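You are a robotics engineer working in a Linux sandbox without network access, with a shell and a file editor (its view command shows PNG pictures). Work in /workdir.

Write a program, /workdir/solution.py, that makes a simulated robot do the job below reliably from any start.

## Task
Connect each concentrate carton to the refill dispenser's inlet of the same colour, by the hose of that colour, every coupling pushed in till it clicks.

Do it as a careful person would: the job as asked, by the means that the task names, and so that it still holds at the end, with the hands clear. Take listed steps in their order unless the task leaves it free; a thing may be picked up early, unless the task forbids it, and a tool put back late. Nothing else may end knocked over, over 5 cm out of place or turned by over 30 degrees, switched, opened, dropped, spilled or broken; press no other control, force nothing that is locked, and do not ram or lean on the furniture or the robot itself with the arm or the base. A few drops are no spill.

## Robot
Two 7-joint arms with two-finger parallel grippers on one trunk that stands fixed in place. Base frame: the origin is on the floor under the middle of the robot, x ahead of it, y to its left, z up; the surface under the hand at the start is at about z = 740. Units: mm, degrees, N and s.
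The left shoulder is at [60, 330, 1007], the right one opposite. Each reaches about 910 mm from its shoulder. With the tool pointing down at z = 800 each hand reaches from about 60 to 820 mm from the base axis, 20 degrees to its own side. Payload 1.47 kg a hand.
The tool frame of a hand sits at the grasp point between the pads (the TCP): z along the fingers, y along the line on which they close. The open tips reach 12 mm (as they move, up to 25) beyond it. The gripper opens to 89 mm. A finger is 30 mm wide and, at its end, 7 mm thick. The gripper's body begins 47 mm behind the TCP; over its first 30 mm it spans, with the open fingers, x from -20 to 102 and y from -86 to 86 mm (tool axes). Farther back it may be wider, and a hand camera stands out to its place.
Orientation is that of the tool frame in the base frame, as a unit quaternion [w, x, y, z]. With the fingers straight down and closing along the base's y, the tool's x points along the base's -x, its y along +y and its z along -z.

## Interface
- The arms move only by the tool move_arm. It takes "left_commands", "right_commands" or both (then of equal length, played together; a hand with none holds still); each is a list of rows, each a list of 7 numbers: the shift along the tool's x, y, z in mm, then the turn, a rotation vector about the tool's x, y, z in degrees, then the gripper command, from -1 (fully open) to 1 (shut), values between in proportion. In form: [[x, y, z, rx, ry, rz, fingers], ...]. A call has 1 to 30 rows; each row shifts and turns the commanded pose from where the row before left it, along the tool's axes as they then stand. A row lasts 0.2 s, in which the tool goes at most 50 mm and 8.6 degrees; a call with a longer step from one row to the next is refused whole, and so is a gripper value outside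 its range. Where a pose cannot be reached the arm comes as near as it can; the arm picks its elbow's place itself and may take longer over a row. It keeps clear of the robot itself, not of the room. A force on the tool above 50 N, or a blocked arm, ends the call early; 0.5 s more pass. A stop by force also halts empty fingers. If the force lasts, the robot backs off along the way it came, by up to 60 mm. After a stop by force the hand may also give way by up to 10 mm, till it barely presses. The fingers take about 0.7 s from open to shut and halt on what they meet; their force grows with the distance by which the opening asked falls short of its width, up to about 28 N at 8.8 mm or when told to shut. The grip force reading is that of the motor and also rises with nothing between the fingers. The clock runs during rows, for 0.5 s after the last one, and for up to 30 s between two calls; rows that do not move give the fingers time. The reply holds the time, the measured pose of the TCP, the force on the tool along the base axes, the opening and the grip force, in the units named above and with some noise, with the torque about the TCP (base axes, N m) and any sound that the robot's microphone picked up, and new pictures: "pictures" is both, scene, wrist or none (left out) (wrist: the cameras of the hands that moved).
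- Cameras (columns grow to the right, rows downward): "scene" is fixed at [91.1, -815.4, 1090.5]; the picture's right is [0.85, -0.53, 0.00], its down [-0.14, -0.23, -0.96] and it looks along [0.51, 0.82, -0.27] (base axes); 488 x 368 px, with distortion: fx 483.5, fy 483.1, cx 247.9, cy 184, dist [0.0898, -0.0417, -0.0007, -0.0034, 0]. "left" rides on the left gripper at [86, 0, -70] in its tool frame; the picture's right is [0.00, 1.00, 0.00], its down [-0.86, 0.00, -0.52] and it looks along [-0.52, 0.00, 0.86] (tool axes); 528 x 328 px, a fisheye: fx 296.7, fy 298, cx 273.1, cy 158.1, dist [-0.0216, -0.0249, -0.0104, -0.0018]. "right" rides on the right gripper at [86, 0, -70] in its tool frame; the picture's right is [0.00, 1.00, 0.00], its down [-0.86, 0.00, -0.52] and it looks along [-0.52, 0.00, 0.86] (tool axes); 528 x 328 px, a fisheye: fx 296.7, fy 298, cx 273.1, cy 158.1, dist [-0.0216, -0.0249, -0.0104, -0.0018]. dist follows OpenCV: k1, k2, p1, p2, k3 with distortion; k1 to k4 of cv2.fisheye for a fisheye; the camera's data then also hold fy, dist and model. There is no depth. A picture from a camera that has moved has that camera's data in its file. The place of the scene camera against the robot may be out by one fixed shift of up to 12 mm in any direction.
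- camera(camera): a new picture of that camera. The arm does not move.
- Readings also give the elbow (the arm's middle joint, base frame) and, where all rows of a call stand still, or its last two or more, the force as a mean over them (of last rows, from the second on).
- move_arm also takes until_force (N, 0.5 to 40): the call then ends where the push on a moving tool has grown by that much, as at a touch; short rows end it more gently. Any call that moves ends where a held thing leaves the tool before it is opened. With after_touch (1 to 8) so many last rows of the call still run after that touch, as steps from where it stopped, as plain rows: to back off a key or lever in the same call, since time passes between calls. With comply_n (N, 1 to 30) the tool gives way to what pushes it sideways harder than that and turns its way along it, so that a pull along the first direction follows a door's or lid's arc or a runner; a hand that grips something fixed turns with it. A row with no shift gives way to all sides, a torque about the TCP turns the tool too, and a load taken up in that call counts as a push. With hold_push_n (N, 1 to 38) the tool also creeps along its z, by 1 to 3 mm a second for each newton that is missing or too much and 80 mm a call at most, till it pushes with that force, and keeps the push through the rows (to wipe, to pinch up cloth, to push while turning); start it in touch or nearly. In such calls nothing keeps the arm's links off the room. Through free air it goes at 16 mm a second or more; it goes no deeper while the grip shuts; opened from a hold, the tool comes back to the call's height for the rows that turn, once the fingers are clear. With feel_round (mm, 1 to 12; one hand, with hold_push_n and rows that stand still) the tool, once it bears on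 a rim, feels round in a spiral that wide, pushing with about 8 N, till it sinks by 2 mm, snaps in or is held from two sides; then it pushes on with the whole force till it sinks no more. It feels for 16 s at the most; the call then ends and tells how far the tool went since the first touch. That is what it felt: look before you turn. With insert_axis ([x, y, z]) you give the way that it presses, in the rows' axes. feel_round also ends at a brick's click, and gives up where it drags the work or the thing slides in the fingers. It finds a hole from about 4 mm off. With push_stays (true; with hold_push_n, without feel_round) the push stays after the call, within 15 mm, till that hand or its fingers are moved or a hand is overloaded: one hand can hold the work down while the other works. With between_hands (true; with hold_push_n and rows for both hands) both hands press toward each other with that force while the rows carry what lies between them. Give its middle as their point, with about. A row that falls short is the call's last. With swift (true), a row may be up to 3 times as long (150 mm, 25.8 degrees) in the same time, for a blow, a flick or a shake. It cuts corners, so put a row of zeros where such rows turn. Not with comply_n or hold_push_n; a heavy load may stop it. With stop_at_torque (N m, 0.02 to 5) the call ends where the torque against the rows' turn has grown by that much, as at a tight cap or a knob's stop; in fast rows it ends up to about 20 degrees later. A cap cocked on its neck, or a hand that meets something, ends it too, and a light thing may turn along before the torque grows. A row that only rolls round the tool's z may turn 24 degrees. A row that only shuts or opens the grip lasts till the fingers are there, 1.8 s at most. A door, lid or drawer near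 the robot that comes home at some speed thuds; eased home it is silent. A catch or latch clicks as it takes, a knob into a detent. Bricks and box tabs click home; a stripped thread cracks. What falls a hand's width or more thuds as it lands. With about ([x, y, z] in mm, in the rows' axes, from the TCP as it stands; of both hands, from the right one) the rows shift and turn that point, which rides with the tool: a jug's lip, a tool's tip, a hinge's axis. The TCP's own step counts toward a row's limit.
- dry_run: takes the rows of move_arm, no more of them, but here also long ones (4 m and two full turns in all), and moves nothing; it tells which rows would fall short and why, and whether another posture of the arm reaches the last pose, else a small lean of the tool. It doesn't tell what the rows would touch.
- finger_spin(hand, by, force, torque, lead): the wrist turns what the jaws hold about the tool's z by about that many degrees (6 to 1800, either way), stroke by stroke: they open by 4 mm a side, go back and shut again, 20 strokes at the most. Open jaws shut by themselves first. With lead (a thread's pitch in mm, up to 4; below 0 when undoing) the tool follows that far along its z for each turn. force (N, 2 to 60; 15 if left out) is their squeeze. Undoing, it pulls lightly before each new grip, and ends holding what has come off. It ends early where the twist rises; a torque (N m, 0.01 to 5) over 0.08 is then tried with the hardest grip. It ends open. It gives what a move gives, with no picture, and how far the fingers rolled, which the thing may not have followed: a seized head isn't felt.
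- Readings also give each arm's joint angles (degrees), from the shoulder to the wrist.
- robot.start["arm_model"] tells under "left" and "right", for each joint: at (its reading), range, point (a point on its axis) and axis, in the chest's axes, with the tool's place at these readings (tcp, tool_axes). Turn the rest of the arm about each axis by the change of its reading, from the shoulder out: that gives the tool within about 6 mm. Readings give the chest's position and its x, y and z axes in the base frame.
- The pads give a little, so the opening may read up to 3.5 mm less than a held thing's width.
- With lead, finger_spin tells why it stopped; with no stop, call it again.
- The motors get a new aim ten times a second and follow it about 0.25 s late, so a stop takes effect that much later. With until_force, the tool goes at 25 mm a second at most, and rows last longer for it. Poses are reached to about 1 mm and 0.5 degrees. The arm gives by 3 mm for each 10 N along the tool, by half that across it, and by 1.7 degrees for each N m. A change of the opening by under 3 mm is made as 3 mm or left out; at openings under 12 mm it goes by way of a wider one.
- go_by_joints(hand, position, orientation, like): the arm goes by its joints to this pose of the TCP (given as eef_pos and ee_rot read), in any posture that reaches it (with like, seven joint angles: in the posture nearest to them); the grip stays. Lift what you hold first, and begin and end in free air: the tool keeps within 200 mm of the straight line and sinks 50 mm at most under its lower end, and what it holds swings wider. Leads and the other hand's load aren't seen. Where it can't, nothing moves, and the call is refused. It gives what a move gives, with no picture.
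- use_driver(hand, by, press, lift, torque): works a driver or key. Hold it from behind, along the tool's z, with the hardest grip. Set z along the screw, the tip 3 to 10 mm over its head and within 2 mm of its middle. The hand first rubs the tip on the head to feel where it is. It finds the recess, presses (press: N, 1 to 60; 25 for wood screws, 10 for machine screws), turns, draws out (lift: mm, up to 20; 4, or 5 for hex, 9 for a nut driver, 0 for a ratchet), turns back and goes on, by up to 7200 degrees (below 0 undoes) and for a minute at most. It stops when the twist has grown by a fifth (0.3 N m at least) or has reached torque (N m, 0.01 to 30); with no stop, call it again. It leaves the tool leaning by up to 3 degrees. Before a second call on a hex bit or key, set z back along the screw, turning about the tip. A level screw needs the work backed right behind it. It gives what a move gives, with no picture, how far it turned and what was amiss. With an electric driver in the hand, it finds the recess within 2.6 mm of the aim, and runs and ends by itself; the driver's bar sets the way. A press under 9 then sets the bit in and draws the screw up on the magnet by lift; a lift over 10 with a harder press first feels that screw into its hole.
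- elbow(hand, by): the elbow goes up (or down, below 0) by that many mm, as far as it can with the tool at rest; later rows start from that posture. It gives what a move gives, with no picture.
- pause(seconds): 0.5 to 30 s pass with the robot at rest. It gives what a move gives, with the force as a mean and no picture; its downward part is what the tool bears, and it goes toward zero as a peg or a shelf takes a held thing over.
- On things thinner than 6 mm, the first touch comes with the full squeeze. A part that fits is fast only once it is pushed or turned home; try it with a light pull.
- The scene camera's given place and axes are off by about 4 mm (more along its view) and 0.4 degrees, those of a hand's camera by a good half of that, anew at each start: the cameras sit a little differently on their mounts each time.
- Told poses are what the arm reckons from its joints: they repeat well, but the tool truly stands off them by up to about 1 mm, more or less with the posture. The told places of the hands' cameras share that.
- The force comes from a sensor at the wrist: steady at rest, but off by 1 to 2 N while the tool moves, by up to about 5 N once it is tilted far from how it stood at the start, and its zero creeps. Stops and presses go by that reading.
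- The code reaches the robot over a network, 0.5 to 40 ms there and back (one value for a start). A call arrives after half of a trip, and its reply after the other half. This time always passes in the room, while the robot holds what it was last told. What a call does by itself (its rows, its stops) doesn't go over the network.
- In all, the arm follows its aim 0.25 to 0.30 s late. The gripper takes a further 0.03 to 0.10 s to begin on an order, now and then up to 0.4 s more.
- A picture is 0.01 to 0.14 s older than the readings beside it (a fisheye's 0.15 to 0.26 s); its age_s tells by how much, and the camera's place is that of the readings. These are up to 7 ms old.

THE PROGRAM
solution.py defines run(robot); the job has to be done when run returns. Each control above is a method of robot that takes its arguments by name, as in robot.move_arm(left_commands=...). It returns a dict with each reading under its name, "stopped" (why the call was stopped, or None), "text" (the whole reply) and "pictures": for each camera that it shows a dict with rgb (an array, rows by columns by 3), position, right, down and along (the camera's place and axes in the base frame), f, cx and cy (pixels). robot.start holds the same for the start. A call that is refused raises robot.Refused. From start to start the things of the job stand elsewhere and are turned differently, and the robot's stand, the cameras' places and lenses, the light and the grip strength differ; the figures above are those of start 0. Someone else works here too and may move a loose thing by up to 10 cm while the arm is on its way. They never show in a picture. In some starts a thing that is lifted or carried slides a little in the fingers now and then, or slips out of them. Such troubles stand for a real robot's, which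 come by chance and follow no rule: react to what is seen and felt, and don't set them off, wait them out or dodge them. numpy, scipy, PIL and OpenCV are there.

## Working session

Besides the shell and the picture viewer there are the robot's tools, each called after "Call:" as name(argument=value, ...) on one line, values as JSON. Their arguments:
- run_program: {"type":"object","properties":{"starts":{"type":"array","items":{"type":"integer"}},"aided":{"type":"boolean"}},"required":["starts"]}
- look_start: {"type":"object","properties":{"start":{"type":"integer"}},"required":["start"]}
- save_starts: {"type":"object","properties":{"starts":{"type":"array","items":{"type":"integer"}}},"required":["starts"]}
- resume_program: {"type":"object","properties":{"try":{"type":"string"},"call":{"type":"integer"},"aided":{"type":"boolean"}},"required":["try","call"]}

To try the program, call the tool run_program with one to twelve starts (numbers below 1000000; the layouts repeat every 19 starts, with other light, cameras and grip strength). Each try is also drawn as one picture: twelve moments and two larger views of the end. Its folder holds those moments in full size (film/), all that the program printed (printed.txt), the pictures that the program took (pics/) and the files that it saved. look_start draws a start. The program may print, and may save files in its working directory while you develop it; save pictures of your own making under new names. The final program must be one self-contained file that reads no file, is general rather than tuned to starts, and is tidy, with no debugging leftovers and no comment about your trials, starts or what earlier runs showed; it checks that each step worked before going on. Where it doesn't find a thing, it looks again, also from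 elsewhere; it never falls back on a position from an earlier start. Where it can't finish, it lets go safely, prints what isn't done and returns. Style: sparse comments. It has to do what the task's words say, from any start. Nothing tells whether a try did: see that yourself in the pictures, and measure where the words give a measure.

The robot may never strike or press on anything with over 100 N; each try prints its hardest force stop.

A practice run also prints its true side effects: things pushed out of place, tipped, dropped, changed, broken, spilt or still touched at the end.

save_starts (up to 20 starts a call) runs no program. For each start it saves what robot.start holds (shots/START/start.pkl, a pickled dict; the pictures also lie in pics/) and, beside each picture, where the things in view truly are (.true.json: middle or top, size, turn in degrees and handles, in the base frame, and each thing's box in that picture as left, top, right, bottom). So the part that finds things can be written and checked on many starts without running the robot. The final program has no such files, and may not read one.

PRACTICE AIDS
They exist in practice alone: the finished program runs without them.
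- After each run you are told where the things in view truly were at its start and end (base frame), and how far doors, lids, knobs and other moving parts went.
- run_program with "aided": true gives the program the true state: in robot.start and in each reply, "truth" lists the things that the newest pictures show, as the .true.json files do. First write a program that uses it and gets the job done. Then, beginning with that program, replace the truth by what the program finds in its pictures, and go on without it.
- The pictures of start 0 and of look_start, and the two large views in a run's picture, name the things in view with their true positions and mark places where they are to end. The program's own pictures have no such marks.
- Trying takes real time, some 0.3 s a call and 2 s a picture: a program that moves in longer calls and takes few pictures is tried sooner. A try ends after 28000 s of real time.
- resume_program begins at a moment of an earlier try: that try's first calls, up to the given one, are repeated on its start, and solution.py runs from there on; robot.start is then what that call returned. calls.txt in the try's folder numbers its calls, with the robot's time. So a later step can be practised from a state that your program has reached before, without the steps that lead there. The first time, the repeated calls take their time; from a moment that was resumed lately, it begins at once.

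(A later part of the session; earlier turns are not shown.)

```bash
cd /workdir && sed -n 560,1100p solution.py
```

```text
    turns = Rotation.from_euler("y", -pitches[:, None], degrees=True).as_matrix()

    def along(lines, image):
        local = np.einsum("nij,ekj->neki", turns, lines) + rises[:, None, None, None] * UP
        return sample(image, view.project(coupling.centre + local @ coupling.axes.T)).mean(axis=2)

    slope = np.gradient(cv2.GaussianBlur(np.log(view.rgb + 8), (0, 0), 1.0), axis=0)
    scores = np.sqrt(np.minimum(np.linalg.norm(along(edges, slope), axis=-1), 0.4)).sum(axis=1)
    scores -= 1.5 * along(behind, view.masks[coupling.colour]).min(axis=1)
    best = np.argmax(scores - np.minimum((rises / 12) ** 2, np.abs(rises) / 30) - (pitches / 30) ** 2)
    return rises[best], pitches[best] - EDGE_PITCH


PARK_DEPTH, LEG_POINTS, WIDEST_SPAN = 95.0, 16, 305.0
FAR_OFF = 900.0 + 0j  # the place given to a hose that is not seen


@dataclass
class Layout:
    """The hoses seen from above. A place is depth + 1j * y, with the depth measured back from the sockets.

    Ends 2k and 2k + 1 belong to hose k, and so do sockets 2k and 2k + 1.
    """
    places: np.ndarray
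    legs: np.ndarray  # from each end's nose to the middle of its hose
    over: np.ndarray  # over[a, b]: leg a lies on leg b
    plugged: np.ndarray
    movable: np.ndarray
    sockets: np.ndarray  # y; a plugged end has its own socket's
    park_ys: np.ndarray
    grips: np.ndarray  # bit sets of the arms and postures that serve each end,
    socket_grips: np.ndarray  # each socket,
    park_grips: np.ndarray  # and each parking place
    tolls: np.ndarray  # extra costs for an end's first move to each socket, then to each parking place
    hindrances: np.ndarray  # extra costs for taking an end before all others


def hanging_legs(ends, twins):
    """The U that a hose forms behind its two ends."""
    half_span = np.abs((ends - twins).imag) / 2
    apex = (ends + twins) / 2 + np.sqrt(np.maximum((HOSE_LENGTH / 2.18) ** 2 - half_span ** 2, 900.0))
    share = np.linspace(0, 1, LEG_POINTS)[:, None] ** 1.2 * np.pi / 2
    noses = np.array([ends, twins])[:, None] - 20.0
    return noses + (apex - noses).real * np.sin(share) + 1j * (apex - noses).imag * (1 - np.cos(share))


def passing(legs, start, goal):
    """For a straight way: which legs it crosses, each drawn on to the sockets, and their gaps to its two ends."""
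    length = np.abs(goal - start)[:, None] + 1e-3
    lines = np.concatenate([1j * legs[:1].imag, legs])
    local = (lines - start[:, None].astype("c8")) * ((goal - start + 1e-3).conj()[:, None] / length).astype("c8")
    along, aside = local.real.copy(), local.imag.copy()
    swaps = (aside[:-1] > 0) != (aside[1:] > 0)
    where = (along[1:] * aside[:-1] - along[:-1] * aside[1:]) / (aside[:-1] - aside[1:] + np.float32(1e-6))
    crossed = np.logical_xor.reduce(swaps & (where > 0) & (where < length))
    aside *= aside
    return crossed, *(np.sqrt((aside + (along - np.float32(end)) ** 2)[1:].min(axis=0)) for end in (0.0, length))


def schedule(layout, plans):
    """The moves of many plans in their order: the end, its parking place or -1, its socket, and whether it counts.

    For each end a plan holds when it is parked (never, if after it is plugged), when it is plugged, where it is
    parked, and for every other end whether it changes sockets with its twin.
    """
    rows, count = np.arange(len(plans))[:, None], len(layout.places)
    wanted = (plans[..., :2] <= plans[..., 1:2]) & layout.movable[:, None]
    order = np.argsort(np.where(wanted, plans[..., :2], 9.0).reshape(len(plans), -1), axis=1, kind="stable")
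    ends = order // 2
    spots = np.clip(plans[rows, ends, 2] * len(layout.park_ys), 0, len(layout.park_ys) - 1).astype(int)
    swaps = (plans[:, ::2, 3] > 0.5) & ~layout.plugged.reshape(-1, 2).any(axis=1)
    sockets = (np.arange(count) ^ swaps.repeat(2, axis=1))[rows, ends]
    return ends, np.where(order % 2, -1, spots), sockets, wanted.reshape(len(plans), -1)[rows, order]


def plan_costs(layout, plans):
    """Plays many plans on a simple model: a carried end passes over what it crosses and drags its hose behind."""
    moves = schedule(layout, plans)
    rows = np.arange(len(moves[0]))
    places, over, plugged, grips = (
        np.repeat(part[None], len(rows), axis=0) for part in (layout.places, layout.over, layout.plugged, layout.grips))
    legs = np.repeat(layout.legs.T[:, None].astype("c8"), len(rows), axis=1)
    guessed, moved, costs = np.zeros_like(plugged), np.zeros_like(plugged), np.zeros(len(rows))
    hoses = np.arange(len(layout.places)) // 2
    for turn, (end, park, socket, counts) in enumerate(zip(*(part.T for part in moves))):
        if not counts.any():
            break
        twin, parking = end ^ 1, park >= 0
        start, other = places[rows, end], places[rows, twin]
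        goal = np.where(parking, PARK_DEPTH + 1j * layout.park_ys[park], 12.0 + 1j * layout.sockets[socket])
        goal_grips = np.where(parking, layout.park_grips[park], layout.socket_grips[socket])
        foreign, others = hoses != (end // 2)[:, None], np.arange(len(hoses)) != end[:, None]
        loose, apart = ~plugged[rows, twin], (goal - other).imag
        sprung = 72.0 + 1j * (other.imag + np.sign(apart) * np.clip(0.8 * np.abs(apart) + 25.0, 70.0, 235.0))
        goal = np.where(parking & ~loose, sprung, goal)
        regrip = grips[rows, end] & layout.socket_grips[socket] == 0
        cost = parking * (0.9 + 5.0 * ((np.abs(goal - start) < 40.0) & ~regrip))
        cost += 15.0 * (grips[rows, end] & goal_grips == 0)
        cost += (parking & ~loose) * (np.abs(apart) - 260.0).clip(0) / 10.0
        cost += layout.tolls[end, np.where(parking, len(hoses) + park, socket)] * ~moved[rows, end]
        cost += layout.hindrances[end] * (turn == 0)

        doubt = 1.0 * (guessed | guessed[rows, end][:, None])
        crossed, gaps, goal_gaps = passing(legs, start, goal + 35.0 * ~parking)
        crossed &= others
        nearness = np.clip((32.0 + 20.0 * doubt - gaps) / (16.0 + 14.0 * doubt), 0, 1) * others
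        cost += (nearness * np.where(plugged | over[rows, :, end], 3.5, 1.2)).sum(axis=1)
        cost += parking * (np.clip((45.0 - goal_gaps) / 20.0, 0, 1) * others).sum(axis=1)

        on_end, on_twin = over[rows, :, end] & foreign, over[rows, :, twin] & foreign
        riding = np.maximum(1.0 * on_end, 0.7 * on_twin)
        above = riding.reshape(len(rows), -1, 2).max(axis=2).repeat(2, axis=1)
        anchored = plugged.reshape(len(rows), -1, 2).any(axis=2).repeat(2, axis=1)
        travel = np.abs(goal - start)
        links = crossed & ~over[rows, end]
        cost += (links * above * (2.5 + 1.0 * anchored)).sum(axis=1) + 4.0 * links[rows, twin]
        cost += (0.15 + (riding * ~plugged).max(axis=1) + 0.3 * above.max(axis=1)) * travel / 200.0
        over[rows, end] ^= crossed

        span = (other - goal).imag
        excess = np.abs(span) - np.clip(np.abs(span), 75.0, WIDEST_SPAN)
        pushed = other.real - 0.55 * (start - goal).real * np.clip((280.0 - np.abs(span)) / 100.0, 0, 1)
        cost += np.where(loose, np.abs(excess) / 40.0 + np.clip((48.0 - pushed) / 18.0, 0, 1.5), excess.clip(0) / 10.0)
        other = np.where(loose, np.maximum(pushed, 28.0) + 1j * (other.imag - np.sign(span) * excess), other)
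        places[rows, end], places[rows, twin] = goal, other
        legs[:, rows, end], legs[:, rows, twin] = hanging_legs(goal, other)
        plugged[rows, end], grips[rows, end] = ~parking, goal_grips
        guessed[rows, end] = guessed[rows, twin] = moved[rows, end] = True
        costs += counts * cost
    return costs


def vary(plans, movable, random):
    """Copies of the plans, each changed at one to three ends."""
    plans, rows = plans.copy(), np.arange(len(plans))
    for chance in (1.0, 0.5, 0.2):
        end = random.choice(movable, len(rows))
        park, plug, spot, swap = old = plans[rows, end].T
        a, b, c = random.random((3, len(rows)))
        never = np.full(len(rows), 2.0)
        options = np.array([
            old, (park, a, spot, swap), (park, a, spot, swap), (never, a, spot, swap), (never, plug, spot, swap),
            (np.minimum(park, 2.0 * (park > plug) + a * plug), plug, spot + 0.15 * (b - 0.5), swap),
            (park, plug, spot + 0.15 * (b - 0.5), swap), (a * plug, plug, b, swap), (a * c, c, b, swap),
            (plug, plug + a * (1 - plug), b, swap), (park, plug, spot, 1 - swap)])
        kind = random.integers(1, len(options), len(rows)) * (random.random(len(rows)) < chance)
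        plans[rows, end] = options[kind, :, rows]
    return plans


def best_plan(layout, earlier=None, crowd=256):
    """Anneals a crowd of plans, of which one is the earlier best; returns the best."""
    random, movable = np.random.default_rng(0), np.flatnonzero(layout.movable)
    plans = random.random((crowd, len(layout.places), 4)) * [1, 1, 1, 0] + [2, 0, 0, 0]
    if earlier is not None:
        plans[0] = earlier
    costs = plan_costs(layout, plans)
    best = costs.min(), plans[costs.argmin()].copy()
    for heat in np.geomspace(0.7, 0.12, 10 + 5 * len(movable) ** 2):
        trials = vary(plans, movable, random)
        trial_costs = plan_costs(layout, trials)
        taken = trial_costs < costs - heat * np.log(random.random(crowd))
        plans[taken], costs[taken] = trials[taken], trial_costs[taken]
        ranking = np.argsort(costs)
        parents = random.choice(ranking[:crowd // 3], 5)
        plans[ranking[-5:]], costs[ranking[-5:]] = plans[parents], costs[parents]
        if costs[ranking[0]] < best[0]:
            best = costs[ranking[0]], plans[ranking[0]].copy()
    return best[1]


GRIP_TILT, APPROACH_OPENING, PINCH_OPENING, ROW_HEIGHT = 12.0, 26.0, 18.0, 100.0
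GRIP_OFFSET = np.array([-12.0, 0.0, 20.6])  # the TCP in the frame of the coupling it holds
# Outermost points of a nearly shut hand in the tool frame: fingertips, knuckles, palm, camera, front box.
HAND_POINTS = np.array([[x, y * side, z] for side in (-1, 1) for x, y, z in (
    (-15, 20, 25.5), (15, 20, 25.5), (-15, 27, 16), (-8, 66, -40), (8, 66, -40), (-25, 52, -45), (25, 52, -45),
    (105, 18, -60), (-57, 20, -77))])
# The last joint's dead zone lies about straight ahead, so each posture serves one side of it.
ELBOW_OUT, ELBOW_IN = (50, -48, -46, 131, -33, 87, -163), (-59, -36, 34, 133, 19, 79, 145)


def grip_pose(coupling, table, along=0.0, lift=0.0):
    frame = axes(coupling.yaw, coupling.pitch if abs(coupling.pitch) > 9 else 0.0)
    tool = frame @ tool_axes(0, GRIP_TILT)
    position = coupling.centre + frame @ GRIP_OFFSET + along * heading(coupling.yaw)
    lowest = (position + HAND_POINTS @ tool.T)[:, 2].min()
    return position + UP * max(0.0, table + 1.0 + lift - lowest), tool


def seated(socket):
    """A coupling that is home in this socket."""
    centre = socket.centre - (BODY_HALF - 1) * socket.inward
    return Coupling(socket.colour, centre, socket.yaw, score=1.0, socket=socket)


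class Rig:
    """The robot, its newest readings and its two arms."""

    def __init__(self, robot):
        self.robot = robot
        self.state, self.clicked = robot.start, False
        self.arms = [Arm(self, "right", -1.0), Arm(self, "left", 1.0)]

    def call(self, control, **arguments):
        self.state = getattr(self.robot, control)(**arguments)
        self.clicked |= any(sound in str(self.state.get("heard")) for sound in ("snap", "click"))
        return self.state

    def play(self, rows_by_arm, still=0, **options):
        """Runs rows of one or both arms together; false if they were stopped or fell short."""
        count = max(map(len, rows_by_arm.values())) + still
        for first in range(0, count, 30):
            commands = {}
            for arm, rows in rows_by_arm.items():
                commands.update(arm.commands((list(rows) + [np.zeros(6)] * count)[first:min(first + 30, count)]))
            reply = self.call("move_arm", **commands, **options)
            if reply["stopped"] or any("out of reach" in key for key in reply):
                return False
        return True

    def look_from(self, poses):
        """A view from the camera of each of these arms, at its pose."""
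        if self.play({arm: arm.rows([pose]) for arm, pose in poses.items()}, still=5, pictures="wrist"):
            if all(arm.name in self.state["pictures"] for arm in poses):
                return [arm.view() for arm in poses]
        self.play({arm: [] for arm in poses}, still=4)
        return [arm.look() for arm in poses]

    def withdraw(self):
        self.play({arm: arm.rows([(arm.rest, tool_axes())]) for arm in self.arms})


class Arm:
    def __init__(self, rig, name, side):
        self.rig, self.name, self.side = rig, name, side
        self.shoulder = np.array([60.0, 330.0 * side, 1007.0])
        self.rest = np.array([380.0, 420.0 * side, 1030.0])
        self.opening, self.bare_force = FULL_OPENING, np.zeros(3)
        self.mount, self.richness = np.zeros(6), np.ones(len(COLOURS))

    def reading(self, key):
        return np.array(self.rig.state[f"{self.name}_{key}"], float)

    @property
    def position(self):
        return self.reading("eef_pos")

    @property
    def tool(self):
        return Rotation.from_quat(np.roll(self.reading("ee_rot"), -1)).as_matrix()

    @property
    def width(self):
        return float(self.reading("width"))

    @property
    def force(self):
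        return self.reading("mean force" if f"{self.name}_mean force" in self.rig.state else "ft_force")

    @property
    def load(self):
        return self.force - self.bare_force

    def strain(self, posture, pose):
        """Below 1 where this posture suits a pose, by the arm's stretch and the last joint's range."""
        position, tool = pose
        run = position - 250.0 * tool[:, 2] - self.shoulder
        turn = wrap(np.degrees(np.arctan2(-tool[0, 1], tool[1, 1]) - np.arctan2(run[1], run[0]))) * self.side
        turn = turn if posture is ELBOW_IN else -turn
        return max(np.linalg.norm(run) / 712.0, 0.0 if turn > 150 else 0.8 + turn / 190.0)

    def nearer(self, position):
        """A place a little nearer to the shoulder, which leaves the arm some reach to spare."""
        return position + 35.0 * unit((self.shoulder - position) * [1, 1, 0])

    def rows(self, way, step=45.0, turn=8.0):
        """Rows that lead from the present pose through poses of (position, tool axes or None)."""
        position, tool, rows = self.position, self.tool, []
        for goal, goal_tool in way:
            twist = np.zeros(3) if goal_tool is None else Rotation.from_matrix(tool.T @ goal_tool).as_rotvec(True)
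            count = max(1, int(np.ceil(max(np.linalg.norm(goal - position) / step, np.linalg.norm(twist) / turn))))
            for _ in range(count):
                rows.append([*(tool.T @ (goal - position) / count), *(twist / count)])
                tool = tool @ Rotation.from_rotvec(twist / count, degrees=True).as_matrix()
            position = goal
        return rows

    def commands(self, rows):
        fingers = 1.0 - 2.0 * self.opening / FULL_OPENING
        return {f"{self.name}_commands": [[*map(float, row), fingers] for row in rows]}

    def play(self, rows, still=0, **options):
        return self.rig.play({self: rows}, still, **options)

    def move(self, *way, step=45.0, still=0, **options):
        return self.play(self.rows(way, step), still, **options)

    def shift(self, by, step=45.0, still=0, **options):
        return self.move((self.position + by, None), step=step, still=still, **options)

    def steer(self, by, tool, pivot):
        """Shifts, and tilts back about a point of the tool by what the wrist has given under load."""
        sag = Rotation.from_matrix(self.tool.T @ tool).as_rotvec() * [0, 1, 0]
        level = self.tool @ Rotation.from_rotvec(sag).as_matrix()
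        self.move((self.position + by + (self.tool - level) @ pivot, level), still=2)

    def weigh(self):
        """The mean force (N) and torque about the TCP (N mm) at rest."""
        readings = []
        for _ in range(4):
            self.play([], still=2)
            readings.append([self.force, 1000.0 * self.reading("wrist_torque")])
        return np.mean(readings, axis=0)

    def feel_to(self, *way, limit=6.0):
        """Goes slowly and stops at a touch."""
        return self.move(*way, step=5.0, until_force=limit)

    def hover(self, *way):
        """Goes through free air, and takes the force at the end as that of the bare hand."""
        self.move(*way, still=3)
        self.bare_force = self.force

    def land(self, *way, limit=5.0):
        """Comes down along the tool to the first pose and goes on through the others, very slowly at the last."""
        position, tool = way[0]
        far = (position - self.position) @ tool[:, 2] > 30
        if far and not self.feel_to((position - 26.0 * tool[:, 2], tool), limit=limit):
            return False
        return self.move(*way, step=2.5, until_force=limit)

    def draw(self, way, most_pull):
        """Goes slowly with something in tow; false once that pulls back."""
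        width = self.width
        for pose in way:
            for _ in range(4):
                if np.linalg.norm(self.position - pose[0]) < 2 or self.feel_to(pose, limit=most_pull + 0.5):
                    break
                self.play([], still=3)
                if np.linalg.norm(self.load) > most_pull or self.width < width - 3:
                    return False
            else:
                return False
        return True

    def let_go(self):
        """Opens and rises clear, giving way to any hose that hangs on a finger."""
        if self.opening < APPROACH_OPENING:
            self.grip(APPROACH_OPENING)
        clear = self.position - np.clip(self.rest[2] - 150.0 - self.position[2], 30.0, 110.0) * self.tool[:, 2]
        for attempt in range(7):
            if self.feel_to((clear, None), limit=2.5 + 0.3 * attempt) or not self.rig.state["stopped"]:
                break
            self.play([], still=3)
            give = unit(self.load * [1, 1, 0]) * min(6.0 * np.linalg.norm(self.load), 20.0)
            self.opening = min(self.opening + 4.0 * attempt, FULL_OPENING)
            self.feel_to((self.position + give, None))
            clear = clear + give
        self.grip(FULL_OPENING)

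    def settle(self, position, tool, tolerance=0.5):
        for _ in range(3):
            if np.linalg.norm(self.position - position) > tolerance:
                self.move((position, tool), step=10.0, still=2)

    def grip(self, opening):
        self.opening = opening
        self.play([], still=3)

    def reaches(self, way):
        rows = self.rows(way, 200.0, 40.0)[:30]
        try:
            return not any("fall short" in key for key in self.rig.robot.dry_run(**self.commands(rows)))
        except self.rig.robot.Refused:
            return False

    def withdraw(self, posture=ELBOW_OUT):
        """Goes up to the resting place and takes a posture there."""
        position = self.position
        if position[2] < self.rest[2] - 100:
            self.move((np.array([position[0] - 20, position[1], self.rest[2] - 80]), None))
        self.opening = FULL_OPENING
        if np.linalg.norm(self.position - self.rest) > 5:
            self.move((self.rest, None))
        if np.abs(self.reading("joint angles") - posture).max() > 25:
            upright = np.roll(Rotation.from_matrix(tool_axes()).as_quat(), 1)
            try:
                self.rig.call("go_by_joints", hand=self.name, position=self.rest.tolist(), orientation=upright.tolist(),
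                              like=list(posture))
            except self.rig.robot.Refused:
                self.move((self.rest, tool_axes()))

    def look_from(self, position, tool):
        return self.rig.look_from({self: (position, tool)})[0]

    def look(self):
        return self.view(self.rig.robot.camera(camera=self.name))

    def view(self, reply=None):
        picture = (reply or self.rig.state)["pictures"][self.name]
        return View(picture, self.position, self.tool, self.width, self.mount, self.richness)


@dataclass
class Entry:
    """How the fingers get round a coupling: where along its line they land and shut, and how far above the table."""
    cost: float
    landing: float = 0.0
    seat: float = 0.0
    lift: float = 0.0


class Scene:
    """What is known of the sockets and hoses, and where the fingers have room."""

    def __init__(self, table):
        self.table = table
        self.sockets, self.ends, self.views = [], [], []

    @property
    def face(self):
        return float(np.percentile([socket.centre[0] for socket in self.sockets], 65))

    @property
    def row_span(self):
        places = [socket.centre[1] for socket in self.sockets]
        return min(places), max(places)

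    def sockets_of(self, colour):
        return sorted((socket for socket in self.sockets if socket.colour == colour), key=lambda s: -s.centre[1])

    def is_free(self, place):
        """Whether a place lies before the row and away from its sockets."""
        return place[0] < self.face - 7 and all(np.linalg.norm(place - seated(s).centre) > 22 for s in self.sockets)

    def update(self, views):
        """Checks the filled sockets, and finds and follows the hoses."""
        self.views, self.ends = views, []
        low, high = self.row_span
        area = (self.face - 380, low - 190), (self.face - 10, high + 230)
        for colour in COLOURS:
            known = [self.check_seat(socket) for socket in self.sockets_of(colour) if socket.filled]
            self.ends += find_ends(views, colour, self.table, area, [end for end in known if end], self.is_free)

    def check_seat(self, socket):
        end = seated(socket)
        near = nearest_views(self.views, end.centre)
        if near and coupling_scores(near, end, np.zeros((1, 3)))[0] < 0.25:
            hole = socket_scores(near, socket.centre + np.mgrid[-2:3:2, -2:3:2, -2:3:2].reshape(3, -1).T, socket.yaw)
            if hole[socket.colour].max() > 0.7:
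                socket.filled = False
                return None
            self.follow_seat(socket)
        return seated(socket)

    def follow_seat(self, socket):
        """Finds a filled socket again that has been moved, by the coupling that stands out of it."""
        centre, found = seated(socket).centre, []
        for place in thick_places(self.views, socket.colour, self.table, centre[:2] - 120, centre[:2] + [30, 120])[:4]:
            near = nearest_views(self.views, place)
            if near and place[2] > self.table + 20:
                level = np.r_[place[:2], centre[2]]
                found.append(match_coupling(near, socket.colour, level, self.table, range(-60, 61, 15)))
        for seen in sorted(found, key=lambda seen: np.linalg.norm(seen.centre - centre)):
            own = all(np.linalg.norm(seen.centre - seated(other).centre) > 22
                      for other in self.sockets if other is not socket)
            if own and seen.score > 0.5 and abs(seen.centre[2] - centre[2]) < 7 and abs(seen.pitch) < 12:
                socket.centre[:2], socket.yaw = seen.at(BODY_HALF - 1)[:2], seen.yaw
                return

    def row_front(self, *ys):
        """The least x of the row, cartons that stand forward included, between these places."""
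        fronts = [socket.centre[0] - 40 * abs(socket.inward[1]) for socket in self.sockets
                  if min(ys) - 90 < socket.centre[1] < max(ys) + 90]
        return min(fronts + [self.face])

    def clears_row(self, pose):
        points = pose[0] + HAND_POINTS @ pose[1].T
        low = points[points[:, 2] < self.table + ROW_HEIGHT + 4]
        for socket in self.sockets:
            local = (low - socket.centre) @ axes(socket.yaw)
            if ((np.abs(local[:, 1]) < 50) & (local[:, 0] > -3)).any():
                return False
            if socket.filled and ((local > [-37, -11, -45]) & (local < [0, 11, 12])).all(axis=1).any():
                return False
        return True

    def beads(self, end):
        """Beads along all hoses: middles, radii, and which belong to this end."""
        points, radii, own = [], [], []
        for other in self.ends:
            line = resample(other.leg, 4 * len(other.leg) - 3)
            along = 20.0 - 2.5 * np.arange(len(line))
            points.append(line)
            radii.append(np.select([np.abs(along) < BODY_HALF - 3, along > -22], [BODY_SIDE / 2, 5.0], HOSE_RADIUS))
            own.append(np.full(len(line), other is end))
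        return np.vstack(points), np.concatenate(radii), np.concatenate(own)

    def entry(self, end, pose=None):
        """The freest way for the fingers to a coupling, with no other hose between them."""
        pose = pose or end
        if not self.is_free(pose.centre):
            return Entry(np.inf)
        points, radii, own = self.beads(end)
        kept = ~own | (np.linalg.norm(points - end.centre, axis=1) > 24)
        radii, own = radii[kept], own[kept]
        x, y, z = ((points[kept] - [*pose.centre[:2], self.table]) @ axes(pose.yaw)).T
        x, top = x + z * np.tan(np.radians(GRIP_TILT)), z + radii

        def within(back, front, inner, outer):
            depth = np.minimum(np.minimum(x - back, front - x), np.minimum(np.abs(y) - inner, outer - np.abs(y)))
            return np.clip((depth + radii + 1.0) / 4.0, 0, 1) * radii / 12.0

        gap, options = APPROACH_OPENING / 2, [Entry(np.inf)]
        for lift in (0.0, 5.0):
            floor = max(lift, pose.centre[2] - self.table - BODY_SIDE / 2)
            met = np.clip((top - floor - 1.5) / 3.0, 0, 1)
            shoulder = np.where(top > floor + 10, 14.0, FINGER_THICK)
            clear = [at for at in np.arange(-70.0, 51.0, 5.0) if self.clears_row(grip_pose(pose, self.table, at, lift))]
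            for seat in {0.0, -5.0}.intersection(clear):
                for along in clear:
                    landing = within(along - 21, along + 9, gap, gap + FINGER_THICK) @ met
                    trapped = within(along - 21, along + 9, -gap, gap - 2) @ (met * ~own)
                    swept = within(min(along, seat) - 21, max(along, seat) + 9, gap - 3, gap + shoulder) @ met
                    cost = 1.2 * landing + 3.0 * trapped + 0.4 * swept + 0.015 * abs(along) + 0.1 * (lift - seat)
                    options.append(Entry(cost, along, seat, lift))
        return min(options, key=lambda option: option.cost)

    def lifting_place(self, end, start, yaw, front):
        """Where to draw a gripped coupling, no farther ahead than front, so that its nose rises under no other hose."""
        points, _, own = self.beads(end)
        options = []
        for back in range(0, 41, 10):
            place = start - back * heading(yaw)
            place[0] = min(place[0], front)
            x, y, z = ((points[~own] - place) @ axes(yaw)).T
            hooked = (x > 0) & (x < NOSE_TIP + 12) & (np.abs(y) < 14) & (z > 3)
            options.append((back + 20.0 * (NOSE_TIP + 12 - x[hooked]).max(initial=0.0), place))
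        return min(options, key=lambda option: option[0])[1]

    def pinch(self, end, tried):
```

```bash
cd /workdir && sed -n 1100,1640p solution.py
```

```text
    def pinch(self, end, tried):
        """Where to pinch a coupling's hose clear of all others, and how to pull it from there; or None."""
        points, radii, own = self.beads(end)
        points, radii = points[~own], radii[~own]
        tops = points[:, 2] + radii
        raised = tops > self.table + 13.0
        anchors = [other.centre for other in self.ends if other.colour == end.colour and other.socket]
        options = []
        for k, aside in product(range(6, min(len(end.leg) - 1, 19)), (0.0, -4.0, 4.0)):
            run = end.leg[k - 1] - end.leg[k + 1]
            yaw = (np.degrees(np.arctan2(run[1], run[0])) + 90.0) % 180.0 - 90.0
            place = end.leg[k] + aside * heading(yaw + 90.0)
            pose = np.r_[place[:2], max(place[2] - 5.0, self.table + 1.0) + FINGER_REACH + 0.5], tool_axes(yaw)
            if not self.clears_row(pose):
                continue
            local = np.abs((points - place) @ axes(yaw))[:, :2] - radii[:, None]
            reach = PINCH_OPENING / 2 + np.where(tops > pose[0][2] - FINGER_REACH + 10, 17.0, 10.0)
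            cost = 0.07 * radii @ ((local[:, 0] < 18) & (local[:, 1] < reach))
            cost += 0.8 * (local[:, 0] < 17) @ np.clip((15.0 - local[:, 1]) / 8.0, 0, 1)
            cost += 0.12 * k + abs(yaw) / 90 + abs(aside) / 10
            cost += sum(2.0 * (np.linalg.norm(pose[0] - old) < 15) for old in tried)
            away = unit((place - end.centre) * [1, 1, 0])
            for turn, length in product(range(-45, 46, 15), (65.0, 40.0)):
                pull = length * axes(turn) @ away
                slack = all(np.linalg.norm(place + pull - anchor) < HOSE_LENGTH - 100 - 10 * k for anchor in anchors)
                if slack and pull[0] < -25 and place[0] + pull[0] > self.face - 270:
                    path = place[:2] + np.outer([0.4, 0.7, 1.0], pull[:2])
                    brushed = (np.linalg.norm(points[raised, None, :2] - path, axis=2).min(axis=1) < 22).sum()
                    room = np.linalg.norm((points - end.centre - pull)[:, :2], axis=1).min()
                    extra = 0.1 * brushed + max(45.0 - room, 0.0) / 15.0 + abs(turn) / 90 + 40.0 / length
                    options.append((cost + extra, *pose, pull))
        return min(options, key=lambda option: option[0])[1:] if options else None


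TABLE_HEIGHT, CARRY_HEIGHT, MOST_SKEW, MOST_ROUNDS = 740.0, 68.0, 5.5, 60
# The hardest push: outside the hole, with a hold that is not firm, after the click, and before it.
MISS_PUSH, START_PUSH, HOME_PUSH, MOST_PUSH = 13.0, 18.0, 24.0, 42.0


@dataclass
class Hold:
    """A coupling's middle and axes in the frame of the tool that holds it."""
    centre: np.ndarray
    frame: np.ndarray

    def pose(self, centre, yaw):
        """The tool's pose that sets the coupling level at this place."""
        tool = axes(yaw) @ self.frame.T
        return centre - tool @ self.centre, tool

    def before(self, socket, gap=0.0, aside=0.0):
        """The tool's pose that sets the coupling's nose a gap before this socket."""
        return self.pose(socket.centre + axes(socket.yaw) @ [-NOSE_TIP - gap, aside, 0.0], socket.yaw)

    def yaw(self, tool):
        ahead = tool @ self.frame[:, 0]
        return np.degrees(np.arctan2(ahead[1], ahead[0]))

    @property
    def nose(self):
        return self.centre + NOSE_TIP * self.frame[:, 0]

    @property
    def firm(self):
        """Whether the pads bear on so much of the body that it can't spring out under a hard push."""
        back, _, out = self.centre - USUAL_HOLD.centre
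        return max(back, out) < 4.5


USUAL_HOLD = Hold(-GRIP_OFFSET @ tool_axes(0, GRIP_TILT), tool_axes(0, GRIP_TILT).T)


@dataclass
class Record:
    """What has happened to one end of a hose."""
    place: np.ndarray = None
    parkings: int = 0
    misses: int = 0
    snags: tuple = ()
    pinches: tuple = ()
    grip: tuple = None

    def note_place(self, place):
        if self.place is not None and np.linalg.norm(place - self.place) > 25:
            self.misses, self.pinches = 0, ()
        self.place = place


class Job:
    def __init__(self, robot):
        self.rig = Rig(robot)
        self.scene = Scene(TABLE_HEIGHT)
        self.grips = [(arm, posture) for posture in (ELBOW_OUT, ELBOW_IN) for arm in self.rig.arms]
        self.records = [Record() for _ in range(2 * len(COLOURS))]
        self.plan = None

    def find_row(self):
        """Calibrates the hand cameras and finds the sockets."""
        views, table = [], self.scene.table
        for arm in self.rig.arms:
            arm.withdraw()
        for stands in (((410, 270, 215, 26), (410, 90, 215, 26), (350, 170, 250, -8)),
                       ((430, 380, 170, 30), (430, 170, 170, 30), (420, 20, 190, 30))):
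            for arm in self.rig.arms:
                own = [arm.look_from(np.array([x, y * arm.side, table + z]), tool_axes(0, tilt))
                       for x, y, z, tilt in stands]
                if len(views) < 2 * len(stands):
                    arm.mount, arm.richness = calibrate_mount(own), measure_richness(own)
                    for view in own:
                        view.set_mount(arm.mount)
                        view.set_richness(arm.richness)
                views += own
                arm.withdraw()
            self.scene.sockets = find_sockets(views, table, (440, -560), (840, 560))
            if len(self.scene.sockets) == len(self.records):
                break
        return bool(self.scene.sockets)

    def survey(self, aside=0.0):
        scene, views = self.scene, []
        for back, shift, tilt in ((210, -100, -14), (100, -85, -8), (100, 85, -8), (210, 100, -14)):
            middle = np.array([scene.face - back, np.mean(scene.row_span) + shift, scene.table + 250])
            views += self.rig.look_from({arm: (middle + [0, (170 + aside) * arm.side, 0], tool_axes(0, tilt))
                                         for arm in self.rig.arms})
        self.rig.withdraw()
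        scene.update(views)

    def number_ends(self):
        """Ends and sockets by the planner's numbers, None where not seen; an end keeps its number between rounds."""
        ends, sockets = [], []
        for number, colour in enumerate(COLOURS):
            pair = sorted((end for end in self.scene.ends if end.colour == colour), key=lambda end: -end.centre[1])
            pair, seats = (pair + [None] * 2)[:2], (self.scene.sockets_of(colour) + [None] * 2)[:2]
            records = self.records[2 * number:2 * number + 2]
            pair = min(pair, pair[::-1], key=lambda order: sum(
                np.linalg.norm(end.centre - record.place) for end, record in zip(order, records)
                if end and record.place is not None))
            if any(end and end.socket and end.socket is not seat for end, seat in zip(pair, seats)):
                seats.reverse()
            for end, record in zip(pair, records):
                if end:
                    record.note_place(end.centre)
            ends, sockets = ends + pair, sockets + seats
        return ends, sockets

    def grip_set(self, pose):
        return sum(1 << k for k, (arm, posture) in enumerate(self.grips) if arm.strain(posture, pose) < 1)

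    def lay_out(self, ends, sockets, spots):
        scene, count = self.scene, len(ends)

        def flat(points):
            return scene.face - points[..., 0] + 1j * points[..., 1]

        legs = np.array([flat(resample(end.leg, LEG_POINTS)) if end else np.full(LEG_POINTS, FAR_OFF) for end in ends])
        stand_ins = [ends[k] or ends[k ^ 1] for k in range(count)]
        places = np.array([flat(end.centre) if end else FAR_OFF for end in stand_ins])
        over = np.zeros((count, count), bool)
        for a, b in zip(*np.triu_indices(count, 1)):
            if ends[a] and ends[b] and a // 2 != b // 2:
                over[a, b], over[b, a] = lies_over(scene.views, ends[a], ends[b])
        plugged = np.array([bool(end and end.socket) for end in ends])
        movable = np.array([bool(ends[k] and sockets[k] and sockets[k ^ 1]) for k in range(count)]) & ~plugged
        socket_ys = np.array([socket.centre[1] if socket else 0.0 for socket in sockets])
        goals, tolls = np.r_[socket_ys, spots[:, 1]], np.zeros((count, count + len(spots)))
        for toll, record in zip(tolls, self.records):
            toll[count:] = 0.8 * record.parkings ** 2
            for y in record.snags:
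                toll += 2.0 * (np.abs(goals - y) < 30)
        hindrances = [min(scene.entry(end).cost, 6.0) * 0.6 + 1.5 * max(record.misses - 1, 0) if free else 0.0
                      for end, record, free in zip(ends, self.records, movable)]
        return Layout(
            places, legs, over, plugged, movable, socket_ys, spots[:, 1],
            grips=np.array([self.grip_set(grip_pose(end, scene.table)) if end else 0 for end in ends]),
            socket_grips=np.array([self.grip_set(grip_pose(seated(s), scene.table)) if s else 0 for s in sockets]),
            park_grips=np.array([self.grip_set(USUAL_HOLD.pose(spot, 0.0)) for spot in spots]),
            tolls=tolls, hindrances=np.array(hindrances))

    def ready_arm(self, way, record):
        """An arm, in a posture in which it can go this way, and after a miss rather another; or None."""
        strains = [max(arm.strain(posture, pose) for pose in way) + 0.03 * (posture is ELBOW_IN)
                   for arm, posture in self.grips]
        doubts = [0.2 * (record.misses > 0 and grip is record.grip) for grip in self.grips]
        for k in np.argsort(np.add(strains, doubts)):
            arm, posture = self.grips[k]
            if strains[k] < 1.12:
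                arm.withdraw(posture)
                if arm.reaches(way):
                    record.grip = self.grips[k]
                    return arm
                arm.withdraw()
        return None

    def take_step(self):
        """Plans the remaining moves and makes the first; false if there is none."""
        scene = self.scene
        if self.straighten_row():
            return True
        ends, sockets = self.number_ends()
        low, high = scene.row_span
        spots = np.array([[scene.face - PARK_DEPTH, y, scene.table + BODY_SIDE / 2]
                          for y in np.linspace(low - 60, high + 90, 50)])
        layout = self.lay_out(ends, sockets, spots)
        for end, record, movable in zip(ends, self.records, layout.movable):
            if movable and len(record.pinches) < 2 and np.isinf(scene.entry(end).cost) and self.tug(end, record):
                return True
        for _ in range(6 if layout.movable.any() else 0):
            self.plan = best_plan(layout, self.plan)
            number, spot, seat = (part[0, 0] for part in schedule(layout, self.plan[None])[:3])
            end, record, socket = ends[number], self.records[number], sockets[seat] if spot < 0 else None
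            if scene.entry(end).cost > 7.0 + 3.5 * (len(record.pinches) - record.misses) and self.tug(end, record):
                return True
            goal = seated(socket).centre if socket else spots[spot]
            grip, final = grip_pose(end, scene.table), USUAL_HOLD.pose(goal, 0.0)
            arm = self.ready_arm([(final[0] + [-50, 0, 100], final[1]), (grip[0] + UP * 90, grip[1]), grip,
                                  (final[0] + [-35, 0, 40], final[1]), final], record)
            if arm:
                self.move_end(arm, end, record, socket, goal)
                self.plan[number, 0] = 2.0
                arm.withdraw()
                return True
            gaps = np.abs(np.r_[layout.sockets, layout.park_ys] - goal[1])
            layout.tolls[number] += 20.0 * (gaps < (35 if spot >= 0 else 1))
            layout.hindrances[number] += 1.0
        return False

    def move_end(self, arm, end, record, socket, goal):
        hold = self.pick_up(arm, end) if socket is None or self.ready_socket(arm, socket) else None
        if hold is None:
            record.misses += 1
        else:
            record.misses, record.pinches = 0, ()
            start = arm.position + arm.tool @ hold.centre
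            if socket:
                goal = socket.centre - (NOSE_TIP + 25.0) * socket.inward
            most_pull = min(3.0 + len(record.snags), 7.0)
            if not self.carry(arm, hold, end, goal, socket.yaw if socket else 0.0, most_pull):
                record.snags += (goal[1],)
                if arm.width > 15:
                    here = arm.position + arm.tool @ hold.centre
                    share = min(1.0, 60.0 / (np.linalg.norm(start - here) + 1))
                    self.set_down(arm, hold, here + share * (start - here))
            elif socket is None:
                record.parkings += 1
                self.set_down(arm, hold, goal)
            elif not self.plug_in(arm, hold, socket) and arm.width > 15:
                record.snags += (socket.centre[1],)
                self.set_down(arm, hold, socket.centre - PARK_DEPTH * socket.inward)
            record.place = arm.position + arm.tool @ hold.centre
        arm.let_go()

    def measure_socket(self, arm, socket):
        position, tool = USUAL_HOLD.before(socket)
        frame = axes(socket.yaw)
        arm.move((position + frame @ [-50, 0, 130], tool))
        views = [arm.look_from(position + frame @ offset, tool)
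                 for offset in ([-12, 45, 85], [-60, 0, 56], [-12, -45, 85])]
        seen = fit_socket(views, socket, self.scene.table)
        if seen:
            socket.centre, socket.yaw = seen.centre, seen.yaw if abs(seen.yaw) > 2.5 else 0.0
        return seen is not None

    def seek_socket(self, arm, socket):
        """Looks from farther back for a socket that is not where it was."""
        scene = self.scene
        stand = np.array([scene.face - 230, socket.centre[1], scene.table + 190])
        views = [arm.look_from(stand + offset, tool_axes(0, 15)) for offset in ([0, 90, 0], [-20, 0, -30], [0, -90, 0])]
        corners = socket.centre[:2] - 130, socket.centre[:2] + [40, 130]
        found = [seen for yaw in range(-45, 46, 15) for seen in find_sockets(views, scene.table, *corners, yaw)
                 if seen.colour == socket.colour and all(np.linalg.norm(seen.centre - other.centre) > 25
                                                         for other in scene.sockets if other is not socket)]
        if found:
            best = max(found, key=lambda seen: seen.score)
            socket.centre, socket.yaw = best.centre, best.yaw
        return bool(found)

    def back_up_carton(self, arm, socket):
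        """Slides a carton back to its rail, and there swings it square about its rear, so that it can take the push."""
        at_rail = socket.centre[0] > self.scene.face - 16
        position, tool = USUAL_HOLD.pose(socket.centre - 28.0 * socket.inward + UP * 19, socket.yaw)
        arm.opening = 0.0
        arm.hover((np.r_[position[:2], max(arm.position[2], position[2] + 75)], tool), (position + UP * 75, tool))
        if arm.feel_to((position, tool)):
            goal = np.r_[self.scene.face - 14.0, position[1:]], tool_axes(socket.yaw / 2, GRIP_TILT)
            socket.backed = not arm.move(goal, step=2.5, until_force=14) or at_rail
            socket.centre[0] = min(max(arm.position[0] + 19.0, socket.centre[0]), self.scene.face)
            if at_rail and abs(socket.yaw) > MOST_SKEW:
                swing = np.array([0.0, 1.2 * CARTON_DEPTH * socket.inward[1], 0.0])
                arm.move((arm.position + swing, tool_axes(0, GRIP_TILT)), step=2.5,
                         hold_push_n=6, insert_axis=arm.tool[0].tolist())
                socket.centre, socket.yaw = socket.centre + 0.75 * swing, 0.0
            arm.shift([-12.0, 0, 0])
        arm.let_go()

    def straighten_row(self):
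        """Slides back a carton that stands in the hand's way to its neighbours; false if there is none."""
        for socket in self.scene.sockets:
            if socket.centre[0] < self.scene.face - 20 and socket.shoves < 3:
                socket.shoves += 1
                pose = USUAL_HOLD.pose(socket.centre, socket.yaw)
                arm = self.ready_arm([(pose[0] + [-50, 0, 130], pose[1]), pose], Record())
                if arm:
                    if socket.filled:
                        self.back_up_carton(arm, socket)
                    else:
                        self.ready_socket(arm, socket)
                    arm.withdraw()
                    return True
        return False

    def ready_socket(self, arm, socket):
        for attempt in range(4):
            if not self.measure_socket(arm, socket):
                if not (self.seek_socket(arm, socket) and self.measure_socket(arm, socket)):
                    return False
            at_rail = socket.centre[0] > self.scene.face - (14.0 if socket.backed else 5.0)
            if attempt == 3 or at_rail and abs(socket.yaw) <= MOST_SKEW:
                return True
            self.back_up_carton(arm, socket)

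    def measure_coupling(self, arm, end):
        table = self.scene.table
        position, tool = grip_pose(end, table)
        above = arm.nearer(position + UP * 135)
        arm.move((arm.nearer(np.r_[arm.position[:2], max(arm.position[2], table + 160)]), None), (above, tool))
        if np.linalg.norm(arm.position - above) > 15:
            return None
        height = 70 if position[0] < self.scene.row_front(position[1]) - 110 else 100
        views = [arm.look_from(position + axes(end.yaw) @ offset, tool)
                 for offset in ([15, 0, 135], [-5, 45, height + 10], [-5, -45, height + 10], [-20, 0, height])]
        seen = match_coupling(views, end.colour, end.centre, table, end.yaw + np.arange(-20, 21, 10))
        lay_on_table(seen, views, table)
        return seen if seen.score > 0.33 else None

    def pick_up(self, arm, end):
        """Grips a coupling by its body; returns the hold, or None."""
        seen = self.measure_coupling(arm, end)
        entry = self.scene.entry(end, seen) if seen else Entry(np.inf)
        if not np.isfinite(entry.cost):
            return None
        position, tool = grip_pose(seen, self.scene.table, entry.seat, entry.lift)
        landing = position + (entry.landing - entry.seat) * heading(seen.yaw)
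        above = landing - 75.0 * tool_axes(seen.yaw, GRIP_TILT)[:, 2]
        arm.opening = APPROACH_OPENING + 7.0 * abs(np.sin(np.radians(2 * seen.roll)))
        arm.hover((np.r_[above[:2], arm.position[2]], tool))
        if not arm.land((landing, tool), (position, tool)):
            rise = arm.position[2] - position[2] + 1.5
            if rise > 9 or not arm.land((arm.position + UP * 1.5, tool), (position + UP * rise, tool)):
                return None
        else:
            arm.settle(position, tool, 0.8)
        arm.grip(0.0)
        if arm.width > 20.5 and arm.position[2] < position[2] + 3:
            arm.grip(APPROACH_OPENING + 2)
            arm.shift(UP * 6.0, still=1)
            arm.grip(0.0)
        if not 16.0 < arm.width < 20.5:
            return None
        return Hold((seen.centre - arm.position) @ arm.tool * [1, 0, 1], tool.T @ axes(seen.yaw, seen.pitch))

    def carry(self, arm, hold, end, goal, yaw, most_pull):
        """Lifts the coupling over the other hoses to above a place; false if it snags or is lost."""
        scene, start = self.scene, arm.position + arm.tool @ hold.centre
        height, front = scene.table + CARRY_HEIGHT, scene.row_front(start[1], goal[1]) - 52.0
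        back = scene.lifting_place(end, start, hold.yaw(arm.tool), front) - start
        way = [(arm.position + UP * 8 + back, arm.tool), (arm.position + back + UP * (height - start[2]), arm.tool),
               hold.pose(np.r_[min(goal[0], front), goal[1], height], yaw), hold.pose(np.r_[goal[:2], height], yaw)]
        return arm.draw(way, most_pull) and arm.width > 15

    def set_down(self, arm, hold, place):
        """Lays the held coupling on the table, turned as it is."""
        scene = self.scene
        place = np.array([min(place[0], scene.row_front(place[1]) - 75.0), place[1], scene.table + BODY_SIDE / 2 + 0.5])
        position, tool = hold.pose(place, hold.yaw(arm.tool))
        arm.feel_to((np.r_[position[:2], arm.position[2]], tool))
        arm.land((position, tool), limit=4.0)

    def press_home(self, arm, hold, socket, inside=False):
        """Pushes the held coupling on till it has clicked home or goes no farther; returns how deep its nose is."""
        at_face, tool = hold.before(socket)
        inward, rest, touch = socket.inward, arm.force, None
        most_push = MOST_PUSH if hold.firm else START_PUSH
        for _ in range(36):
            force = arm.force - rest
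            push, depth = -force @ inward, (arm.position - at_face) @ inward
            if touch is None and push > 3:
                touch = depth
            inside = inside or self.rig.clicked or touch is not None and (depth > 4.0 or depth - touch > 2.5)
            deepest, hardest = (19.0, HOME_PUSH) if self.rig.clicked else (16.0, MOST_PUSH if inside else MISS_PUSH)
            if depth > deepest or push > min(hardest, most_push):
                break
            give = 0.1 * (force + push * inward) * inside
            arm.steer((2.5 if touch is None else 1.8 if push < 25 else 1.1) * inward + give, tool, hold.nose)
        for _ in range(6 if inside else 0):
            force = arm.force - rest
            if np.linalg.norm(force) > 3:
                arm.steer(0.2 * force, tool, hold.nose)
        return (arm.position - at_face) @ inward

    def line_up(self, arm, hold, socket, gap, aside=0.0):
        """Brings the held nose to a gap before the socket; false if something is in the way or it is lost."""
        before, tool = hold.before(socket, gap, aside)
        if np.linalg.norm(arm.position - before) > 1.0:
            above = np.r_[before[:2] - 3.0 * socket.inward[:2], arm.position[2]]
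            if not arm.feel_to((above, tool), (before, tool), limit=8.0):
                arm.shift(-6.0 * socket.inward)
                return False
            arm.play([], still=2)
            arm.settle(before, tool)
        return arm.width > 15

    def check_hold(self, arm, hold, socket):
        """The hold as the camera sees it; that can't tell back from down, so a slipped nose also touches the disc."""
        held = Coupling(socket.colour, arm.position + arm.tool @ hold.centre, socket.yaw)
        rise, pitch = slip_in_hand(arm.look(), held)
        slipped = Hold(hold.centre + rise * hold.frame[:, 2], hold.frame @ axes(0, pitch))
        if abs(rise) < 2.0 and abs(pitch) < 8:
            return slipped if np.linalg.norm(slipped.nose - hold.nose) > 2.0 else hold
        if arm.width > 15 and self.line_up(arm, slipped, socket, 8.0, aside=9.5):
            at_disc = slipped.before(socket, aside=9.5)[0]
            if not arm.move((at_disc + 16.0 * socket.inward, None), step=1.2, until_force=3.0):
                back = (arm.position - at_disc) @ socket.inward - 1.0
                slipped.centre += hold.frame @ [-back, 0.0, 0.62 * back] * (abs(back) > 1.5)
            arm.shift(-8.0 * socket.inward, step=10.0)
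        return slipped

    def back_off(self, arm, hold, socket, depth):
        """Draws a nose back that has missed the hole; returns the hold as corrected by where it bore on the disc."""
        inward, position, pressed = socket.inward, arm.position, arm.weigh()
        arm.shift(-(max(depth, 0.0) + 9.0) * inward, step=5.0)
        force, torque = pressed - arm.weigh()
        if force @ inward > -5.0:
            return hold
        miss = position + np.cross(force, torque) / (force @ force) - socket.centre
        miss -= force * (miss @ inward) / (force @ inward)
        error = np.clip(0.4 * np.linalg.norm(miss), 2.0, 3.5) * unit(miss) + (1.0 - depth) * inward
        return Hold(hold.centre + error @ arm.tool, hold.frame)

    def plug_in(self, arm, hold, socket):
        """Brings the held coupling into its socket; true if it has clicked in."""
        inward, self.rig.clicked = socket.inward, False
        self.line_up(arm, hold, socket, 7.0)
        hold = self.check_hold(arm, hold, socket)
        for search in (0, 0, 0, 0, 5):
            if not self.line_up(arm, hold, socket, 7.0):
                continue
            if search:
                arm.shift(5.0 * inward)
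                arm.play([], still=5, hold_push_n=8, feel_round=search, insert_axis=(arm.tool.T @ inward).tolist())
                arm.shift(-1.0 * inward, still=3)
            depth = self.press_home(arm, hold, socket)
            if self.rig.clicked or depth > 5:
                self.finish_seating(arm, socket)
                break
            hold = self.back_off(arm, hold, socket, depth)
        socket.filled = self.rig.clicked
        return socket.filled

    def regrip(self, arm, socket, depth):
        """Grips a half-seated coupling anew, in line with the hole; false if it has fallen out."""
        arm.grip(APPROACH_OPENING)
        arm.settle(*USUAL_HOLD.before(socket, -depth), 0.8)
        arm.grip(0.0)
        return arm.width > 15

    def finish_seating(self, arm, socket):
        """Pushes a half-seated coupling on with fresh grips; one that does not click is drawn out again."""
        for depth in (5.0, 3.0, 4.0, 3.0):
            if self.rig.clicked or not self.regrip(arm, socket, depth):
                return
            self.press_home(arm, USUAL_HOLD, socket, inside=True)
        if not self.rig.clicked and self.regrip(arm, socket, 5.0):
            arm.feel_to((arm.position - 20.0 * socket.inward, None), limit=15.0)

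    def tug(self, end, record):
        """Pinches the hose behind a coupling that can't be gripped, and draws it out into the open."""
        pinch = self.scene.pinch(end, record.pinches)
        if pinch is None:
            return False
        position, tool, pull = pinch
        arm = self.ready_arm([(position + UP * 130, tool), (position, tool), (position + pull, tool)], record)
        record.pinches += (position,)
        if arm is None:
            return False
        arm.opening = PINCH_OPENING
        arm.hover((position + UP * 130, tool), (position + UP * 70, tool))
        arm.land((position, tool))
        arm.grip(0.0)
        if 2.5 < arm.width < 8.5:
            start = arm.position + UP * 2.0
            way = [(start + share * pull + UP * 12, tool) for share in (0.25, 1.0)]
            if arm.draw(way, min(1.6 + 0.4 * len(record.pinches), 4.0)):
                arm.land((start + pull + UP * 4, tool), limit=3.0)
            else:
                arm.feel_to((arm.position + 0.4 * (start - arm.position), tool))
        arm.let_go()
        arm.withdraw()
        return True

    def clear_hands(self):
        """Lays down whatever is held, and withdraws both arms."""
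        for arm in self.rig.arms:
            if arm.opening == 0.0:
                arm.land((np.r_[arm.position[:2], self.scene.table + GRIP_OFFSET[2] + BODY_SIDE / 2], arm.tool))
            if arm.opening < FULL_OPENING:
                arm.let_go()
            arm.withdraw()

    def work(self):
        """Looks and moves by turns till every socket is filled; after an idle round it looks from elsewhere."""
        if not self.find_row():
            return
        idle = 0
        for _ in range(MOST_ROUNDS):
            try:
                self.survey(60.0 * idle)
                if all(socket.filled for socket in self.scene.sockets):
                    break
                idle = 0 if self.take_step() else idle + 1
            except (self.rig.robot.Refused, ValueError) as trouble:
                print(f"A move was given up: {trouble}")
                self.clear_hands()
                idle += 1
            if idle > 3:
                break

    def report(self):
        missing = {colour: 2 - sum(socket.filled for socket in self.scene.sockets_of(colour)) for colour in COLOURS}
        for colour, count in missing.items():
            if count:
                print(f"Not done: {count} of the {colour} hose's two couplings not clicked in.")
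        if not any(missing.values()):
            print("Done: every coupling has clicked in.")


def run(robot):
    job = Job(robot)
    job.work()
    job.report()
```

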